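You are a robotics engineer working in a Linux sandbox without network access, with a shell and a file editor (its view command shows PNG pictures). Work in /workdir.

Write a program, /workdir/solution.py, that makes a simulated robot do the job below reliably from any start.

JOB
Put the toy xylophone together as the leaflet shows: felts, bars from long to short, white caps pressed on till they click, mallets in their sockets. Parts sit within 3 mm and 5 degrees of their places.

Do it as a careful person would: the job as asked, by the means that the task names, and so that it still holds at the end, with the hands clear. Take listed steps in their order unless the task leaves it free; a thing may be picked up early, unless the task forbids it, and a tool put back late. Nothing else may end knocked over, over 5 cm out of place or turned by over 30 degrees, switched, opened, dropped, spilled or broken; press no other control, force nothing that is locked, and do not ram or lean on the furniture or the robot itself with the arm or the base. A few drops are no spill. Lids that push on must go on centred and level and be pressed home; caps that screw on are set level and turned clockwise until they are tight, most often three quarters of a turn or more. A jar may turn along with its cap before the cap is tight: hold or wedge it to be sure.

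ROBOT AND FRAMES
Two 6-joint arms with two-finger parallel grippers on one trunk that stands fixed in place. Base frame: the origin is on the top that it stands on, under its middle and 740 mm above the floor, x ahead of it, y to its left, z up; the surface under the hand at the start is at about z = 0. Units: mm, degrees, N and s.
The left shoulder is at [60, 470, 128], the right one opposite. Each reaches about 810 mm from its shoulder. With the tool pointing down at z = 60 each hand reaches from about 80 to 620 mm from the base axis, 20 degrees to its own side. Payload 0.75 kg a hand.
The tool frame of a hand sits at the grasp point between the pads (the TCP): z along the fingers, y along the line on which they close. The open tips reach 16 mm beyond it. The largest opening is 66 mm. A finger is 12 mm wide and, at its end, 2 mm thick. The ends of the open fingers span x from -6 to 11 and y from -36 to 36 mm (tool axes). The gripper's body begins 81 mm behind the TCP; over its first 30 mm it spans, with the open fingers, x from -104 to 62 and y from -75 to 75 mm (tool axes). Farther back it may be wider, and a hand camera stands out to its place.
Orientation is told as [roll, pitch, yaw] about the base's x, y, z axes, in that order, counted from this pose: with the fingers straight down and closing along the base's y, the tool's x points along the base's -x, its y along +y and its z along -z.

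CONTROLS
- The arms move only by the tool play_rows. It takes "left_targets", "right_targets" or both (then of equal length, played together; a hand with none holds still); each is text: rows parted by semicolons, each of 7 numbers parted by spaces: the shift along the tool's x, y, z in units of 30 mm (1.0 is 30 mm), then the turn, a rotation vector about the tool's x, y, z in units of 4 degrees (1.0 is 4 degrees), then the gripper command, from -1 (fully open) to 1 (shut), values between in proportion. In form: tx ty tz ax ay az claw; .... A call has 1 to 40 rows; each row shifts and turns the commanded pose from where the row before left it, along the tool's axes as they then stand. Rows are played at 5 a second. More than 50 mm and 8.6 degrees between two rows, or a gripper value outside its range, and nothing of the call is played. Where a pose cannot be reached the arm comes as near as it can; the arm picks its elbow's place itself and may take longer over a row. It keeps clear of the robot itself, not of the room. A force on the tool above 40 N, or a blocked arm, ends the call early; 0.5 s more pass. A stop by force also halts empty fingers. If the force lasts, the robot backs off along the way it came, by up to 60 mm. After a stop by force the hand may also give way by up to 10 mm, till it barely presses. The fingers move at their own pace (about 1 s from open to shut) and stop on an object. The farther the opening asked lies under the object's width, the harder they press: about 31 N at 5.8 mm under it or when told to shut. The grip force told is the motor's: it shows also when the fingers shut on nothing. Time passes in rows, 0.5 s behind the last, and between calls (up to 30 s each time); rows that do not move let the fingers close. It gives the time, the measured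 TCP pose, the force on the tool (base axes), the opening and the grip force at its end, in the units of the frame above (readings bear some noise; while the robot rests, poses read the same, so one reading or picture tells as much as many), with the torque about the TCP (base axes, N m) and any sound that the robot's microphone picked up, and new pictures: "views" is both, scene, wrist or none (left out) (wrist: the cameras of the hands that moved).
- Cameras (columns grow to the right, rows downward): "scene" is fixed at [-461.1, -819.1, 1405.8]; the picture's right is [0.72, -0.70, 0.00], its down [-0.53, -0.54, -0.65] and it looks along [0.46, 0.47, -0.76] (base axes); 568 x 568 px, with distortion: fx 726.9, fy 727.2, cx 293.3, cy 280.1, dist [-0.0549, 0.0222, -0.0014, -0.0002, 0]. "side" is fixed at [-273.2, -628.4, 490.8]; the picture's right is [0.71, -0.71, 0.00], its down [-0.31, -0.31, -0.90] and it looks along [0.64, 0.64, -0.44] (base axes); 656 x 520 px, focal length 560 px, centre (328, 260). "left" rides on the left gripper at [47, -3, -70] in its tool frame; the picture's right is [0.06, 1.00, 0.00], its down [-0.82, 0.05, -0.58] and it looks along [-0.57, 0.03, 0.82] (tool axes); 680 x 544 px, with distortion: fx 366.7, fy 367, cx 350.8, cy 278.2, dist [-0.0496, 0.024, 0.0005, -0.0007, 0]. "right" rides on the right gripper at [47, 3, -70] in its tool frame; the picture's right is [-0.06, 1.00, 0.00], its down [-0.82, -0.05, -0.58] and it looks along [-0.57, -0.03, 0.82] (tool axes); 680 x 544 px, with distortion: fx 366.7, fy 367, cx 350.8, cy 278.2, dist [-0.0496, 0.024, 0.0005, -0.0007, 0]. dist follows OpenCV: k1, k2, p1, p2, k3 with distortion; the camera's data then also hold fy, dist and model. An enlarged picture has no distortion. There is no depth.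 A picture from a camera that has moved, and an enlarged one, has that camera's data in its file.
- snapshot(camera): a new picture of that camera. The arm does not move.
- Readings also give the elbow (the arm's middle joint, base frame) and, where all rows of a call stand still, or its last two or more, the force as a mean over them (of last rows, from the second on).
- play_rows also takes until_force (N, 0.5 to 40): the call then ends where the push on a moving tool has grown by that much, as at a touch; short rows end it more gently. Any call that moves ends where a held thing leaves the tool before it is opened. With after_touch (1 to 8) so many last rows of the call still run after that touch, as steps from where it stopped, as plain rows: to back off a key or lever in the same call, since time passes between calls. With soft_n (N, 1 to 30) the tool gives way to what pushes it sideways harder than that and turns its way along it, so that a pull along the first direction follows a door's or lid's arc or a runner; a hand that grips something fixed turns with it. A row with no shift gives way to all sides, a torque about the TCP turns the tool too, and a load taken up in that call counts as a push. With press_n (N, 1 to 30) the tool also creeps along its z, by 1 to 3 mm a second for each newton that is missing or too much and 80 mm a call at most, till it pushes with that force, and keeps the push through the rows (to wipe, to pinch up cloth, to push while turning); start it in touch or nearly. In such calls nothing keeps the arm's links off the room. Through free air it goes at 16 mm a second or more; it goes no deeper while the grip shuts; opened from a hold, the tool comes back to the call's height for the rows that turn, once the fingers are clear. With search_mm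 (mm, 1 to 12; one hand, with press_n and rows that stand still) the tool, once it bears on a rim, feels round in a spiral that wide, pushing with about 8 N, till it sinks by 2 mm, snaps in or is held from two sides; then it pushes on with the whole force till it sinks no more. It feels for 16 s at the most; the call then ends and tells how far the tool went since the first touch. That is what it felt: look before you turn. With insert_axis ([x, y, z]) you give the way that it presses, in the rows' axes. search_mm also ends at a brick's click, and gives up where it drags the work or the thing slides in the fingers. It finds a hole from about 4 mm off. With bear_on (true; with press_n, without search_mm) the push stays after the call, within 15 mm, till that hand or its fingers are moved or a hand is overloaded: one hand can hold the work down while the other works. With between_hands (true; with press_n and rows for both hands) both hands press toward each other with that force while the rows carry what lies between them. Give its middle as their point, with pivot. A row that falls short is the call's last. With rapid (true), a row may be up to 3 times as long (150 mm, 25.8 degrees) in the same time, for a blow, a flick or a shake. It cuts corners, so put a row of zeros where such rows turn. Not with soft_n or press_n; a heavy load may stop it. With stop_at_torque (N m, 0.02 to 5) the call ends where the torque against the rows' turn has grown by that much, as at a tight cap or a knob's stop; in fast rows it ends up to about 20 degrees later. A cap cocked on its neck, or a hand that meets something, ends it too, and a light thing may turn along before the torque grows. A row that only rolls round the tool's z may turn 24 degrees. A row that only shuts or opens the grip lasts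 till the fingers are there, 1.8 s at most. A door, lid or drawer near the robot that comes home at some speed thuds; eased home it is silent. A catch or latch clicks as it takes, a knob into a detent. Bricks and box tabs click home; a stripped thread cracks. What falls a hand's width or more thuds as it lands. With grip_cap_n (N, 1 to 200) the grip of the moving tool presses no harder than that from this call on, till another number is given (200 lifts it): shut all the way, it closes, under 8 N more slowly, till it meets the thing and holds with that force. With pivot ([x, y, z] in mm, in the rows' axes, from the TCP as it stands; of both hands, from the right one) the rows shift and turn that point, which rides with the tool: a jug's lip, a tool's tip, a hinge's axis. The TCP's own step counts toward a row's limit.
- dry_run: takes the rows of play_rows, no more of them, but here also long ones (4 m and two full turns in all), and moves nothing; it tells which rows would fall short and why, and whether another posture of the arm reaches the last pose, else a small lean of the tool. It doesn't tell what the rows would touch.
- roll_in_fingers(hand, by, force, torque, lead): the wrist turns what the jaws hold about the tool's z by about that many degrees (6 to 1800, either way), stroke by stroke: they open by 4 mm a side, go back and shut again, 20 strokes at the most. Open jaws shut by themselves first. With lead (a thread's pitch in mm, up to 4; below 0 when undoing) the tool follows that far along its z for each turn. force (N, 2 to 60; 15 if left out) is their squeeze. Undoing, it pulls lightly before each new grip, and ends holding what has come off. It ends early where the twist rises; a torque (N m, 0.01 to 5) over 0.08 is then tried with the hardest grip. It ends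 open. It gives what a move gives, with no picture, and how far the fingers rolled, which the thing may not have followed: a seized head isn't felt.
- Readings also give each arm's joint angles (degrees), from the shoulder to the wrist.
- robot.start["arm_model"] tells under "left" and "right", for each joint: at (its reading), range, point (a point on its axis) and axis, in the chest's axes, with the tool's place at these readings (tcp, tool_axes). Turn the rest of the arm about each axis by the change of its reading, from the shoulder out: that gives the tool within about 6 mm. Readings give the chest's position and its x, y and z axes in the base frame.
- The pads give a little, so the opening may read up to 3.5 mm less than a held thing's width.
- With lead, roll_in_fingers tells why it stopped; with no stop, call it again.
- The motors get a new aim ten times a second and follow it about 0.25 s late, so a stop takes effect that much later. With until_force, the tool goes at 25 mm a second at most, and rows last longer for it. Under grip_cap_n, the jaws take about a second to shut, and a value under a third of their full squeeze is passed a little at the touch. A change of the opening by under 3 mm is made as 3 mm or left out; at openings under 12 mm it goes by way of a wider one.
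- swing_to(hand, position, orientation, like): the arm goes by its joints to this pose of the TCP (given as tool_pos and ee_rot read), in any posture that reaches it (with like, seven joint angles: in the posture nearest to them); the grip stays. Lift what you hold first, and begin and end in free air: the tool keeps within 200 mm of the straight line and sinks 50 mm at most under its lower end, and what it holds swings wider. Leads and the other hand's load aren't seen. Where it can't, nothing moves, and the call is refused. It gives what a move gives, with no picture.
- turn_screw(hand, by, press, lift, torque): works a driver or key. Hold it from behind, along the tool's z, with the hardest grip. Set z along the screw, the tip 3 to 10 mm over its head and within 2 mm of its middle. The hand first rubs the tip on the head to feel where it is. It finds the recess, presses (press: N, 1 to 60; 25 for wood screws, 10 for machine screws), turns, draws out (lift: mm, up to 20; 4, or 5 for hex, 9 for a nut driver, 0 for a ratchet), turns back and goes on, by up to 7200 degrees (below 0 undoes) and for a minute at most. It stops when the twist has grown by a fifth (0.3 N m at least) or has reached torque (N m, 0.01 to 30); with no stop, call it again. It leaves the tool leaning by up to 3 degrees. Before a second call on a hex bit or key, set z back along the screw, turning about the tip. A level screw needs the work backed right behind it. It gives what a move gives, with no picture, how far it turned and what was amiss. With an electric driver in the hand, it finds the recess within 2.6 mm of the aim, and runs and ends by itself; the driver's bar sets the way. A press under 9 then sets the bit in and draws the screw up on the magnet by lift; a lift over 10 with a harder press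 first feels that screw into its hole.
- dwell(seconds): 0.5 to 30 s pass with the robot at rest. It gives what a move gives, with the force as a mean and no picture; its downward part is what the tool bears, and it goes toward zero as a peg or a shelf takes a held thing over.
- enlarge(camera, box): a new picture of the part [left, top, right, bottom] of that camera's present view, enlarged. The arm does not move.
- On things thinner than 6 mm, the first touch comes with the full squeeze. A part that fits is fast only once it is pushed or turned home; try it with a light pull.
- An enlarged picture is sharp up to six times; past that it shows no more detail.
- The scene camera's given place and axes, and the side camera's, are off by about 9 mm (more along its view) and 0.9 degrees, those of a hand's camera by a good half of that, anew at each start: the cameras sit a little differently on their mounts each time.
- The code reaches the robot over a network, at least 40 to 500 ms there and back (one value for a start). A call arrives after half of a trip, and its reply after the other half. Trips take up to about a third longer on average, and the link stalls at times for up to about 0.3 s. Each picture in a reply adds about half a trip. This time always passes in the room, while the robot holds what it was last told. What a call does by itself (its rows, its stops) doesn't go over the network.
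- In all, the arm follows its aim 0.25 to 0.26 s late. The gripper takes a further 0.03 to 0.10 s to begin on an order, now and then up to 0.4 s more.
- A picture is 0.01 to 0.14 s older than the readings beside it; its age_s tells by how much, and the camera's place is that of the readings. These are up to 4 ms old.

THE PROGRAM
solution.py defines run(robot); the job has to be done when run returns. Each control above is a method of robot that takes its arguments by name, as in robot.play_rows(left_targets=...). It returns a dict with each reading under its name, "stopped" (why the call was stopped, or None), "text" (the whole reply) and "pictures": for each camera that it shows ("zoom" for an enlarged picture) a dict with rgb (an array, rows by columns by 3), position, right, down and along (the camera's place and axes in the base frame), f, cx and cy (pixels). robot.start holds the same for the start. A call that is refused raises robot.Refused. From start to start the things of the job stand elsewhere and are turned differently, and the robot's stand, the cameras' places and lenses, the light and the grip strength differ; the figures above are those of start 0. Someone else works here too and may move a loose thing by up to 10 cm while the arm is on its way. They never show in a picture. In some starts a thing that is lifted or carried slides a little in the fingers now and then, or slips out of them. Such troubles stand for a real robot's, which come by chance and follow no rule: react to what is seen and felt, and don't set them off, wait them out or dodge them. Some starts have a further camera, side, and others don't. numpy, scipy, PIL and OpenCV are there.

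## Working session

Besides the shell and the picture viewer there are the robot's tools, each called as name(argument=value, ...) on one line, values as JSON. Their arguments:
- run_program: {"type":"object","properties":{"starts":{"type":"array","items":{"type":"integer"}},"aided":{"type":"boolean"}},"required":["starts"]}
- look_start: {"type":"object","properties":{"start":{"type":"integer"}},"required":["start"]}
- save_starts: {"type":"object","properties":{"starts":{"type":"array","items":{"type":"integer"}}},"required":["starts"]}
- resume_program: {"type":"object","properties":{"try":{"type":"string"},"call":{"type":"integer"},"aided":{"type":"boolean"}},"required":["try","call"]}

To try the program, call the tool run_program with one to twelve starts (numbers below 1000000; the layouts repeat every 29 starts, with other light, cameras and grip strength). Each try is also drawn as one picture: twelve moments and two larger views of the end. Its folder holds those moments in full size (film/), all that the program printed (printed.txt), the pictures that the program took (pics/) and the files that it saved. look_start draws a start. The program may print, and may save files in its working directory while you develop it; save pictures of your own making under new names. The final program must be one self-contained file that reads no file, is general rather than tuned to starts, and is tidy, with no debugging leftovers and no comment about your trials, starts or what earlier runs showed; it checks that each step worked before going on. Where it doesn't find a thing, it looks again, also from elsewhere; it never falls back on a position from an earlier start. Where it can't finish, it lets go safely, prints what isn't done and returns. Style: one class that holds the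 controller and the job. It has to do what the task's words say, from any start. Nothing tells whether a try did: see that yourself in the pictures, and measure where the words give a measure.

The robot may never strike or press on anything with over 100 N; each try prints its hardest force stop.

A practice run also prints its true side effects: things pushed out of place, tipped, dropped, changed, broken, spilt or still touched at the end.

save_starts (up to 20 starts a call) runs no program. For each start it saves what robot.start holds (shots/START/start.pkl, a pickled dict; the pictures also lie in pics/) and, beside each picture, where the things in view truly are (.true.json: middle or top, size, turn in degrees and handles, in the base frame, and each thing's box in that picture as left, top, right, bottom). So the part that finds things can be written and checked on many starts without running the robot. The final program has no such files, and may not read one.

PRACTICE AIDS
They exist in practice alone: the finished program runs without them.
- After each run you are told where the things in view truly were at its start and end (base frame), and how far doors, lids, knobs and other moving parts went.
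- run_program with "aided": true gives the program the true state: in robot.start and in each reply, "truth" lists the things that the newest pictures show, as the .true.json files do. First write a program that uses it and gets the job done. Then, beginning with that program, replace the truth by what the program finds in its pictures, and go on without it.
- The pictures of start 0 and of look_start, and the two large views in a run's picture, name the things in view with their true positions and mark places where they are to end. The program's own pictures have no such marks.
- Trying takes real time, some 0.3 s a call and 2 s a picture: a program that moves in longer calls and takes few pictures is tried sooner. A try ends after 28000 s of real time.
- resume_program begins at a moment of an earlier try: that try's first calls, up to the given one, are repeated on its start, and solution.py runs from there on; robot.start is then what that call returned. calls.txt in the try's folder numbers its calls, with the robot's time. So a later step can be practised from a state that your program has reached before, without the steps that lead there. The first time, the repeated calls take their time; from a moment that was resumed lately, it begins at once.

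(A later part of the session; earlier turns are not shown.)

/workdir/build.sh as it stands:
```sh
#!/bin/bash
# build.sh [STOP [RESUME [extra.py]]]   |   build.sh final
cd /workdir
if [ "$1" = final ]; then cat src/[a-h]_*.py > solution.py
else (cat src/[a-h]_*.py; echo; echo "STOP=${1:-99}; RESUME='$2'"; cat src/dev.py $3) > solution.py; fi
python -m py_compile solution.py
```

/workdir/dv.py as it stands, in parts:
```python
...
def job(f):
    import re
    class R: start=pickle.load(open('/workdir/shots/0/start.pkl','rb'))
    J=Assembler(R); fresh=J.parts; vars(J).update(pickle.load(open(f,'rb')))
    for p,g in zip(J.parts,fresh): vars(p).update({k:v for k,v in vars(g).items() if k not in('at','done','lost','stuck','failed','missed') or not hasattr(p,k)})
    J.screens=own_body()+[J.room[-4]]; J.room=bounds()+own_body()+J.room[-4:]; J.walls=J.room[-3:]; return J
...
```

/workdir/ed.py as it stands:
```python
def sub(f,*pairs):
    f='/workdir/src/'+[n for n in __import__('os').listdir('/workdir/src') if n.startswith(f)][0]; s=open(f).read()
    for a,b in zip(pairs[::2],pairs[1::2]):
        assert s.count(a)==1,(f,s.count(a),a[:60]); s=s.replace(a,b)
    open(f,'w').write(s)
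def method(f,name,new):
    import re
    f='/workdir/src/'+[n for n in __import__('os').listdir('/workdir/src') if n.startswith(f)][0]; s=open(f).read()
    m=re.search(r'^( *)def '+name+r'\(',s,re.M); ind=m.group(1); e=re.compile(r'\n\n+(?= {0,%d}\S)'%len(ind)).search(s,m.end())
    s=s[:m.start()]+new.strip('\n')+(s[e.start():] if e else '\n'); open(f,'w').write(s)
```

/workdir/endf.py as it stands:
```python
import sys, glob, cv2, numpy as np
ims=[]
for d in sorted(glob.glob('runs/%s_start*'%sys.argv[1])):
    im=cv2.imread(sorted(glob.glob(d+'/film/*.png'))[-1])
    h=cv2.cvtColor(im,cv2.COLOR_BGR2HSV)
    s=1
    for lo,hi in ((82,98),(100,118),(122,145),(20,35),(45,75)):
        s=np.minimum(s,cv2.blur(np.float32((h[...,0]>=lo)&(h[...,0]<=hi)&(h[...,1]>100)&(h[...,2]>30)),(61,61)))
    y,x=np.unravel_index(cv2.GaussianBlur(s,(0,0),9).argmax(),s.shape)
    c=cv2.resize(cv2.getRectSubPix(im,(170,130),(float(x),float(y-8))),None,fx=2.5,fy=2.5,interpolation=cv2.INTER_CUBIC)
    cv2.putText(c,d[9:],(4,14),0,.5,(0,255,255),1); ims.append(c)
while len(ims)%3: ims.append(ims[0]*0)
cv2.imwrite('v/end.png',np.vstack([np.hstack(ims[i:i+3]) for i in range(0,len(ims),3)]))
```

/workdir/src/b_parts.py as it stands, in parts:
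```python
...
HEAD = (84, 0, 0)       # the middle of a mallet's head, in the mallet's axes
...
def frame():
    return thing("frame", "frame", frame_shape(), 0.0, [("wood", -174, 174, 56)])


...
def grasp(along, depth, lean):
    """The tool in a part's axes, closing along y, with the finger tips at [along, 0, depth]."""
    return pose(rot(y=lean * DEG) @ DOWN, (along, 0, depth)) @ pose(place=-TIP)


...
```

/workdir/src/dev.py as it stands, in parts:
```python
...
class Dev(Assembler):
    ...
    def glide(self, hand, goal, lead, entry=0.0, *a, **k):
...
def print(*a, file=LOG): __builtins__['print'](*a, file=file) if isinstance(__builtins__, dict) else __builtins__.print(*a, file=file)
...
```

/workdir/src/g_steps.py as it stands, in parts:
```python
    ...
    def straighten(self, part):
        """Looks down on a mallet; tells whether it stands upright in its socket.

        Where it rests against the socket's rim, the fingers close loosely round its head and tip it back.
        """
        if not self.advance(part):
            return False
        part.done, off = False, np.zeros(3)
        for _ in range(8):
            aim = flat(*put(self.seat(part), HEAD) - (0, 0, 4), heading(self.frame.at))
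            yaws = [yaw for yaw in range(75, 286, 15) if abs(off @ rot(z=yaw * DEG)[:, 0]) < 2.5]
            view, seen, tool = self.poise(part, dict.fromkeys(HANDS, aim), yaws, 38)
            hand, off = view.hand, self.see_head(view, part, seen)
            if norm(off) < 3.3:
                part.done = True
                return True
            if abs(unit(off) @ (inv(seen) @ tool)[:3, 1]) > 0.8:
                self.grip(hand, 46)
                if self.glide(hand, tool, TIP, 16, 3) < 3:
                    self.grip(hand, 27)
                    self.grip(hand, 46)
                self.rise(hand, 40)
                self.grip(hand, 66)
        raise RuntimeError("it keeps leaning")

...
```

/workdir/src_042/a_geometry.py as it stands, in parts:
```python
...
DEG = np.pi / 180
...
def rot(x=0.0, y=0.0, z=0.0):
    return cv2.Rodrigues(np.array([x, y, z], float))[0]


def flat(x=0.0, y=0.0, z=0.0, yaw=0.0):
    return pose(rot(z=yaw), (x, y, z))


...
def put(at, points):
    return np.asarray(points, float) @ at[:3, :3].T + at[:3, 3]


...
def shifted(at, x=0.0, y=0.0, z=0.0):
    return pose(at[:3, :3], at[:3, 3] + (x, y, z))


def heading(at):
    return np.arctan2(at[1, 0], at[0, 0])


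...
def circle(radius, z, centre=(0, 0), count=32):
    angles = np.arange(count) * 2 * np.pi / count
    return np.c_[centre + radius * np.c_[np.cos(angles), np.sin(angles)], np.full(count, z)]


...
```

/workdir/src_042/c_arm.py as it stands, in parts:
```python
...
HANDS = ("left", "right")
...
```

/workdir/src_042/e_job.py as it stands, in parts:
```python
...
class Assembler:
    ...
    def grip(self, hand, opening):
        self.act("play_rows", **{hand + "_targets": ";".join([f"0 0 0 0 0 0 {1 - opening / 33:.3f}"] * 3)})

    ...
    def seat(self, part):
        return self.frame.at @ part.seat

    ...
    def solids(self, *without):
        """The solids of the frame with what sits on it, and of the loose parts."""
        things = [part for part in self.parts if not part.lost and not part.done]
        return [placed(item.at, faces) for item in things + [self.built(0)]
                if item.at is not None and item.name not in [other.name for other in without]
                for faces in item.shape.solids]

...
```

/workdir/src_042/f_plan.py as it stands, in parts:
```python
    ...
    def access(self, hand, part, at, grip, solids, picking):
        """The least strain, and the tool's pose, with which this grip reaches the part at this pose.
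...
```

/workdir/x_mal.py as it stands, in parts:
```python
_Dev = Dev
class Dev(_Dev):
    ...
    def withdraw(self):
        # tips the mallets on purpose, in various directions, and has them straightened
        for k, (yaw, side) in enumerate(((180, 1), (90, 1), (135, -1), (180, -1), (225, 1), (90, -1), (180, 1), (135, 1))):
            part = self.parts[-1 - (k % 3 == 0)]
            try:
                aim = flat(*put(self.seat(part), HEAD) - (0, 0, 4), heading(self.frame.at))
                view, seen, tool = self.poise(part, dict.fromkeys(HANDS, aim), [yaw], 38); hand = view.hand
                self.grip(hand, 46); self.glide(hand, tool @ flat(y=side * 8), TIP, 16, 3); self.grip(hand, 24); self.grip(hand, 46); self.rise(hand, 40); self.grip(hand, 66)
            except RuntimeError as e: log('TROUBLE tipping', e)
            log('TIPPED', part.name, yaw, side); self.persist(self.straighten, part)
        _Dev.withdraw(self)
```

resume_program(try="039_start135", call=1050, aided=true)

```text
start 135: the program ran to its end; ended at 1847 s after 489 calls; force stops 0; side effects: none; picture: runs/047_start135/film.png
truly, at the start (base frame, mm): xylophone frame middle [263.0, 36.0, 28.0], turned -87.0 degrees; felt strip middle [375.0, 49.0, 13.0], turned -93.0 degrees; felt strip middle [423.0, 46.0, 13.0], turned -93.0 degrees; red xylophone bar middle [244.0, -293.0, 5.0], turned -96.0 degrees; orange xylophone bar middle [78.0, 225.0, 5.0], turned -101.0 degrees; yellow xylophone bar middle [361.0, -269.0, 5.0], turned -83.0 degrees; green xylophone bar middle [543.0, 301.0, 5.0], turned -92.0 degrees; teal xylophone bar middle [373.0, 307.0, 5.0], turned -65.0 degrees; blue xylophone bar middle [80.0, -115.0, 5.0], turned 82.0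 degrees; purple xylophone bar middle [285.0, 512.0, 5.0], turned 17.0 degrees; pink xylophone bar middle [303.0, -241.0, 5.0], turned -97.0 degrees; wooden mallet middle [418.0, -241.0, 15.0], turned 180.0 degrees; wooden mallet middle [462.0, -241.0, 15.0], turned 0.0 degrees; pin cap middle [195.0, 362.0, 7.0], turned 160.0 degrees; pin cap middle [439.0, 273.0, 7.0], turned 157.0 degrees; pin cap middle [231.0, 266.0, 7.0], turned -173.0 degrees
truly, at the end (base frame, mm): xylophone frame middle [263.0, 35.0, 28.0], turned -87.0 degrees; felt strip middle [223.0, 48.0, 33.0], turned 96.0 degrees; felt strip middle [303.0, 50.0, 33.0], turned -91.0 degrees; red xylophone bar middle [256.0, 182.0, 40.0], turned 2.0 degrees; orange xylophone bar middle [257.0, 144.0, 40.0], turned 3.0 degrees; yellow xylophone bar middle [260.0, 106.0, 40.0], turned -177.0 degrees; green xylophone bar middle [261.0, 68.0, 40.0], turned 3.0 degrees; teal xylophone bar middle [263.0, 31.0, 40.0], turned 3.0 degrees; blue xylophone bar middle [265.0, -7.0, 40.0], turned 3.0 degrees; purple xylophone bar middle [266.0, -45.0, 40.0], turned -177.0 degrees; pink xylophone bar middle [268.0, -84.0, 40.0], turned 3.0 degrees; wooden mallet middle [247.0, -125.0, 89.0], turned 82.0 degrees; wooden mallet middle [295.0, -123.0, 89.0], turned 114.0 degrees; pin cap middle [220.0, 66.0, 53.0], turned 12.0 degrees; pin cap middle [232.0, -47.0, 53.0], turned 133.0 degrees; pin cap middle [236.0, -85.0, 53.0], turned -124.0 degrees
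done 20
```

```bash
cd /workdir && grep -E "head|TIPPED|TROUBLE|Error|END|play_rows w 2[678]" runs/047_start135/log.txt | sed 's/array//g; s/\.0,/,/g' | cut -c1-130 | head -70; grep -A4 "glide right" runs/047_start135/log.txt | sed -n 7,17p | cut -c1-170
```

```text
  head mallet 2 right 127 [-0.2  1.1 -0.1] share 0.85
  head truth [[263, 35.0]] [([246, -124, 89.0], 0), ([295, -122, 89.0], 0)]
  head mallet 1 right 128 [-0.5 -1.4 -0.1] share 0.84
  head truth [[263, 35.0]] [([246, -124, 89.0], 0), ([295, -122, 89.0], 0)]
TIPPED mallet 1 180 1
  head mallet 1 right 130 [-0.  -8.1  0. ] share 0.86
  head truth [[263, 35.0]] [([243, -125, 89.0], 3), ([295, -122, 89.0], 0)]
  head mallet 1 right 131 [-0.4 -7.7 -0. ] share 0.82
  head truth [[263, 35.0]] [([243, -125, 89.0], 3), ([295, -122, 89.0], 0)]
   1144 play_rows w 27.0 F [-1, 0.5, 2.5] [ 244.7 -117.8  165.8]
  head mallet 1 right 132 [-0.4  0.2 -0. ] share 0.83
  head truth [[263, 35.0]] [([247, -125, 89.0], 0), ([295, -122, 89.0], 0)]
TIPPED mallet 2 90 1
  head mallet 2 right 134 [-7.7  0.8 -0. ] share 0.84
  head truth [[263, 35.0]] [([247, -125, 89.0], 0), ([295, -119, 89.0], 3)]
   1186 play_rows w 27.0 F [-0.1, 0.5, 4.5] [ 296.5 -118.8  166.3]
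  head mallet 2 right 135 [ 0.4  0.2 -0.1] share 0.85
  head truth [[263, 35.0]] [([247, -125, 89.0], 0), ([295, -123, 89.0], 0)]
TIPPED mallet 2 135 -1
  head mallet 2 right 137 [5.1 5.8 0.1] share 0.85
  head truth [[263, 35.0]] [([247, -125, 89.0], 0), ([297, -125, 89.0], 3)]
  head mallet 2 right 138 [4.6 5.9 0.1] share 0.81
  head truth [[263, 35.0]] [([247, -125, 89.0], 0), ([297, -125, 89.0], 3)]
   1229 play_rows w 27.0 F [-0.3, 0.6, 4.0] [ 295.4 -116.3  165.2]
  head mallet 2 right 139 [4.2 6.  0.1] share 0.82
  head truth [[263, 35.0]] [([247, -125, 89.0], 0), ([297, -124, 89.0], 3)]
   1249 play_rows w 27.0 F [0.8, -0.5, 3.7] [ 295.2 -116.   165.5]
  head mallet 2 right 140 [ 3.9 -2.6 -0.2] share 0.83
  head truth [[263, 35.0]] [([247, -125, 89.0], 0), ([293, -125, 89.0], 2)]
  head mallet 2 right 141 [ 4.4 -2.6 -0.1] share 0.84
  head truth [[263, 35.0]] [([247, -125, 89.0], 0), ([293, -125, 89.0], 2)]
   1271 play_rows w 27.0 F [0.4, -0.5, 3.0] [ 295.5 -120.2  165.2]
  head mallet 2 right 142 [1.2 5.3 0. ] share 0.85
  head truth [[263, 35.0]] [([247, -125, 89.0], 0), ([297, -123, 89.0], 2)]
  head mallet 2 right 143 [0.9 5.3 0.1] share 0.84
  head truth [[263, 35.0]] [([247, -125, 89.0], 0), ([297, -123, 89.0], 2)]
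   1294 play_rows w 27.0 F [1.3, 2.9, 5.7] [ 292.2 -114.7  165.6]
  head mallet 2 right 144 [-0.7 -0.8  0. ] share 0.84
  head truth [[263, 35.0]] [([247, -125, 89.0], 0), ([294, -122, 89.0], 0)]
TIPPED mallet 1 180 -1
  head mallet 1 right 146 [ 0.1  6.8 -0.2] share 0.81
  head truth [[263, 35.0]] [([250, -125, 89.0], 3), ([294, -122, 89.0], 0)]
  head mallet 1 right 147 [-0.2  7.4  0.1] share 0.80
  head truth [[263, 35.0]] [([250, -125, 89.0], 3), ([294, -122, 89.0], 0)]
   1338 play_rows w 27.0 F [0.3, -0.6, 4.1] [ 244.9 -117.4  166.1]
  head mallet 1 right 148 [ 0.1 -0.4 -0. ] share 0.82
  head truth [[263, 35.0]] [([246, -125, 89.0], 0), ([294, -122, 89.0], 0)]
TIPPED mallet 2 225 1
  head mallet 2 right 150 [ 6.2 -3.3 -0.2] share 0.82
  head truth [[263, 35.0]] [([246, -125, 89.0], 0), ([293, -125, 89.0], 3)]
   1379 play_rows w 27.0 F [-0.1, -0.3, 4.1] [ 296.  -119.1  165.2]
  head mallet 2 right 151 [-0.2  1.1 -0.2] share 0.84
  head truth [[263, 35.0]] [([246, -125, 89.0], 0), ([295, -122, 89.0], 0)]
TIPPED mallet 2 90 -1
  head mallet 2 right 153 [7.6 0.2 0. ] share 0.83
  head truth [[263, 35.0]] [([246, -125, 89.0], 0), ([294, -126, 89.0], 3)]
   1419 play_rows w 27.0 F [2.1, 3.1, 4.5] [ 296.4 -118.7  165.8]
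  head mallet 2 right 154 [-0.6  0.8 -0.1] share 0.85
  head truth [[263, 35.0]] [([246, -125, 89.0], 0), ([295, -122, 89.0], 0)]
TIPPED mallet 1 180 1
  head mallet 1 right 156 [-0.  -8.1  0. ] share 0.86
  head truth [[263, 35.0]] [([243, -125, 89.0], 3), ([295, -122, 89.0], 0)]
  head mallet 1 right 157 [-0.6 -7.7  0. ] share 0.80
  head truth [[263, 35.0]] [([243, -125, 89.0], 3), ([295, -122, 89.0], 0)]
   1462 play_rows w 27.0 F [-1, -0.4, 1.5] [ 245.1 -117.8  167.3]
  head mallet 1 right 158 [-0.4  0.3 -0. ] share 0.82
  head truth [[263, 35.0]] [([247, -125, 89.0], 0), ([295, -122, 89.0], 0)]
TIPPED mallet 2 135 1
  head mallet 2 right 160 [-4.9 -5.2 -0.2] share 0.84
  head truth [[263, 35.0]] [([247, -125, 89.0], 0), ([292, -120, 89.0], 3)]
   glide right [ 297.2 -130.4   74.9] entry 32 end 1.6 miss [ 0.2 -0.7] ang [-0.09 -0.04  0.07] q [ 30.5  12.5 121.   73.9  63.   52.9]
      z  [54.3 48.3 42.3 37.5 35.9 33.7 31.4 29.2 27.4 25.5 23.4 20.8 15.6 10.1  4.4  1.9  1.9  1.6  1.6  1.6]
      lag [-1.8 -1.7 -1.8 -2.2 -1.4 -1.6 -1.8 -2.1 -1.9 -1.8 -1.4 -0.8 -1.7 -1.1 -1.6 -1.1  0.8  2.4  4.  -1.5]
      xy [0.4 0.6 0.9 0.6 0.6 0.6 0.8 0.7 0.8 0.9 0.4 0.7 0.5 0.8 0.5 0.4 0.3 1.1 1.5 1.2]
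      Fz [ 3.8  4.3  3.6  3.2  4.4  4.4  4.8  4.2  3.3  4.2  3.9  3.4  4.1  4.5  4.2  4.5  6.1  9.7 12.8  5.3]
   glide right [ 297.2 -130.4   77.5] entry 0 end -0.6 miss [-0.2 -0.2] ang [-0.05 -0.03 -0.01] q [ 30.6  16.7 122.3  76.9  61.6  46.9]
      z  [ 6.9  3.8  1.2  0.7 -0.6]
      lag [-1.  -1.3 -2.  -1.2 -1.5]
      xy [0.5 0.2 0.5 0.6 0.3]
      Fz [4.1 3.3 3.8 4.7 4.4]
--
```

```bash
cd /workdir && python - <<'E'
from ed import *
sub('g','self.grip(hand, 27)','self.grip(hand, 24)')
E
cat > t36.py <<'E'
from dv import *
seen=set()
for f in sorted(glob.glob('runs/03[0-9]_start*/s19.pkl'))[::-1]:
    n=int(f.split('start')[1].split('/')[0])%29
    if n in seen: continue
    try: J=job(f)
    except Exception as e: continue
    seen.add(n); out=[]
    for p in J.parts: p.done=True
    for part in J.parts[-2:]:
        part.done=False; part.at=J.seat(part); solids=J.room+J.solids(part); aim=flat(*put(J.seat(part),HEAD)-(0,0,4),heading(J.frame.at))
        cost={y:min(J.access(h,Item(turns=[flat(yaw=y*DEG)],width=38,entry=9),aim,grasp(0,abs(l)/12,l),solids,False)[0] for h in HANDS for l in (0,15,-15,30,-30)) for y in range(75,286,15)}
        out.append(max(min([cost[y] for y in cost if abs(o@rot(z=y*DEG)[:,0])<2.5]) for o in circle(9.9,0,count=72))); part.done=True
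    print(f[5:-8],'%.0f'%(heading(J.frame.at)/DEG),np.round(out,1),end='; ')
print(len(seen))
E
python t36.py; grep -E "TROUBLE|END" runs/047_start135/log.txt; grep "head truth" runs/047_start135/log.txt | tail -1
```

```text
039_start137 -90 [2.1 2.2]; 039_start135 -86 [2.1 2.2]; 039_start133 -90 [2.2 2.8]; 039_start131 -90 [3.9 5.8]; 039_start130 -90 [2.1 2.1]; 038_start126 -90 [2.1 2.1]; 038_start125 -94 [2.1 2.1]; 038_start123 -92 [2.2 2.3]; 038_start122 -88 [2.4 3. ]; 038_start120 -92 [4.  5.8]; 038_start107 -90 [2.1 2.2]; 037_start99 -80 [2.2 3. ]; 037_start90 -89 [2.2 2.3]; 037_start88 -93 [2.2 2.6]; 037_start87 -82 [2.2 3. ]; 037_start103 -91 [4.3 7.1]; 036_start98 -90 [2.2 2.7]; 036_start95 92 [2.1 2.1]; 036_start92 -93 [2.2 2.2]; 036_start86 -88 [2.1 2.4]; 036_start85 -95 [2.2 2.7]; 036_start105 -92 [2.7 3. ]; 034_start83 -88 [2.1 2.2]; 034_start81 -93 [2.2 2.2]; 034_start80 -90 [2.4 3. ]; 25
END call 1511 done 20
  head truth [[263.0, 35.0]] [([247.0, -125.0, 89.0], 0), ([295.0, -123.0, 89.0], 0)]
```

```bash
cd /workdir && grep "^PART 17" runs/036_start95/log.txt; sed 's/((180, 1), (90, 1), (135, -1), (180, -1), (225, 1), (90, -1), (180, 1), (135, 1))/((135, 1), (135, -1), (225, 1), (225, -1), (165, 1))/' x_mal.py > x_mal2.py; cat >> x_mal2.py <<'E'
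    def lower_in(self, hand, part, goal):
        if part.kind != 'cap': return _Dev.lower_in(self, hand, part, goal)
        self.clicked = False
        return self.glide(hand, shifted(goal, z=4), put(self.held.at, part.lead), part.entry - 4, 3) < 2
E
./build.sh 99 036_start95/s17 x_mal2.py
```

```text
PART 17 cap 8 call 919 t 1107.0 06:42:25
```

resume_program(try="036_start95", call=919, aided=true)

```text
start 95: the program ran to its end; ended at 1813 s after 615 calls; force stops 0; side effects: none; picture: runs/048_start95/film.png
truly, at the start (base frame, mm): xylophone frame middle [340.0, 121.0, 28.0], turned 93.0 degrees; felt strip middle [455.0, 156.0, 13.0], turned -92.0 degrees; felt strip middle [503.0, 154.0, 13.0], turned -92.0 degrees; red xylophone bar middle [227.0, -150.0, 5.0], turned -157.0 degrees; orange xylophone bar middle [239.0, 377.0, 5.0], turned -8.0 degrees; yellow xylophone bar middle [633.0, -191.0, 5.0], turned 172.0 degrees; green xylophone bar middle [108.0, 181.0, 5.0], turned -127.0 degrees; teal xylophone bar middle [543.0, 473.0, 5.0], turned 92.0 degrees; blue xylophone bar middle [93.0, 27.0, 5.0], turned -97.0 degrees; purple xylophone bar middle [394.0, 533.0, 5.0], turned -68.0 degrees; pink xylophone bar middle [373.0, -207.0, 5.0], turned -80.0 degrees; wooden mallet middle [454.0, -118.0, 15.0], turned -173.0 degrees; wooden mallet middle [498.0, -113.0, 15.0], turned 7.0 degrees; pin cap middle [243.0, 509.0, 7.0], turned -11.0 degrees; pin cap middle [530.0, 617.0, 7.0], turned 53.0 degrees; pin cap middle [397.0, 400.0, 7.0], turned 165.0 degrees
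truly, at the end (base frame, mm): xylophone frame middle [339.0, 123.0, 28.0], turned 93.0 degrees; felt strip middle [299.0, 106.0, 33.0], turned 90.0 degrees; felt strip middle [380.0, 111.0, 33.0], turned -83.0 degrees; red xylophone bar middle [346.0, -24.0, 40.0], turned -177.0 degrees; orange xylophone bar middle [345.0, 13.0, 40.0], turned -177.0 degrees; yellow xylophone bar middle [343.0, 52.0, 40.0], turned -177.0 degrees; green xylophone bar middle [340.0, 90.0, 40.0], turned -177.0 degrees; teal xylophone bar middle [339.0, 128.0, 40.0], turned 3.0 degrees; blue xylophone bar middle [337.0, 165.0, 40.0], turned 3.0 degrees; purple xylophone bar middle [334.0, 203.0, 40.0], turned -177.0 degrees; pink xylophone bar middle [332.0, 241.0, 40.0], turned -177.0 degrees; wooden mallet middle [306.0, 280.0, 89.0], turned -82.0 degrees; wooden mallet middle [355.0, 283.0, 89.0], turned -73.0 degrees; pin cap middle [374.0, 167.0, 53.0], turned -96.0 degrees; pin cap middle [365.0, 243.0, 53.0], turned -6.0 degrees; pin cap middle [386.0, 54.0, 53.0], turned -13.0 degrees
done 20
```

```bash
cd /workdir && grep -E "head|TIPPED|TROUBLE|Error|END|push_home|EXTRA|check" runs/048_start95/log.txt | sed 's/array//g; s/\.0,/,/g' | cut -c1-130 | head -60
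```

```text
  check cap 8 True False
  push_home cap 8
   EXTRA 972 {'heard': 'snap'}
  check mallet 1 True False
  check mallet 2 True False
  head mallet 2 left 130 [-7.6  0.9  0.2] share 0.84
  head truth [[339, 123.0]] [([306, 277, 89.0], 3), ([354, 283, 89.0], 0)]
  head mallet 2 left 131 [-3.9  0.8  0.2] share 0.84
  head truth [[339, 123.0]] [([306, 278, 89.0], 2), ([354, 283, 89.0], 0)]
  head mallet 2 left 132 [0.6 1.  0.1] share 0.85
  head truth [[339, 123.0]] [([306, 281, 89.0], 0), ([354, 283, 89.0], 0)]
  head mallet 1 left 133 [ 0.3 -0.8  0.3] share 0.84
  head truth [[339, 123.0]] [([306, 281, 89.0], 0), ([354, 283, 89.0], 0)]
TIPPED mallet 1 135 1
  head mallet 1 left 135 [-5.5 -5.4  0.3] share 0.84
  head truth [[339, 123.0]] [([306, 281, 89.0], 0), ([357, 280, 89.0], 3)]
  head mallet 1 left 136 [-6.3 -5.2  0.1] share 0.79
  head truth [[339, 123.0]] [([306, 281, 89.0], 0), ([357, 280, 89.0], 3)]
  head mallet 1 left 137 [-0.2  0.3 -0.1] share 0.84
  head truth [[339, 123.0]] [([306, 281, 89.0], 0), ([354, 283, 89.0], 0)]
TIPPED mallet 2 135 -1
  head mallet 2 left 139 [4.  6.5 0.2] share 0.84
  head truth [[339, 123.0]] [([303, 282, 89.0], 3), ([354, 283, 89.0], 0)]
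  head mallet 2 left 140 [ 4.   6.7 -0. ] share 0.83
  head truth [[339, 123.0]] [([303, 282, 89.0], 3), ([354, 283, 89.0], 0)]
  head mallet 2 left 141 [ 6.1  3.2 -0. ] share 0.82
  head truth [[339, 123.0]] [([305, 283, 89.0], 3), ([354, 283, 89.0], 0)]
  head mallet 2 left 142 [-0.9  0.1  0.1] share 0.85
  head truth [[339, 123.0]] [([307, 279, 89.0], 0), ([354, 283, 89.0], 0)]
TIPPED mallet 2 225 1
  head mallet 2 left 144 [ 4.6 -4.9 -0. ] share 0.83
  head truth [[339, 123.0]] [([309, 282, 89.0], 3), ([354, 283, 89.0], 0)]
  head mallet 2 left 145 [ 4.4 -5.9  0.2] share 0.77
  head truth [[339, 123.0]] [([309, 282, 89.0], 3), ([354, 283, 89.0], 0)]
  head mallet 2 left 146 [ 6.3 -2.5  0.1] share 0.77
  head truth [[339, 123.0]] [([307, 283, 89.0], 3), ([354, 283, 89.0], 0)]
  head mallet 2 left 147 [-1.   1.   0.1] share 0.85
  head truth [[339, 123.0]] [([306, 279, 89.0], 0), ([354, 283, 89.0], 0)]
TIPPED mallet 1 225 -1
  head mallet 1 left 149 [-4.6  4.5  0. ] share 0.85
  head truth [[339, 123.0]] [([306, 279, 89.0], 0), ([352, 280, 89.0], 3)]
  head mallet 1 left 150 [-4.8  4.7  0. ] share 0.80
  head truth [[339, 123.0]] [([306, 279, 89.0], 0), ([352, 280, 89.0], 3)]
  head mallet 1 left 151 [ 0.5 -1.4  0. ] share 0.83
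  head truth [[339, 123.0]] [([306, 279, 89.0], 0), ([355, 283, 89.0], 0)]
TIPPED mallet 2 165 1
  head mallet 2 left 153 [-2.1 -5.9 -0.1] share 0.83
  head truth [[339, 123.0]] [([310, 279, 89.0], 3), ([355, 283, 89.0], 0)]
  head mallet 2 left 154 [-2.  -6.1 -0. ] share 0.82
  head truth [[339, 123.0]] [([310, 279, 89.0], 3), ([355, 283, 89.0], 0)]
  head mallet 2 left 155 [-3.2 -5.6  0. ] share 0.81
  head truth [[339, 123.0]] [([309, 279, 89.0], 3), ([355, 283, 89.0], 0)]
  head mallet 2 left 156 [-0.3  1.9 -0.1] share 0.81
  head truth [[339, 123.0]] [([306, 280, 89.0], 0), ([355, 283, 89.0], 0)]
END call 1512 done 20
```

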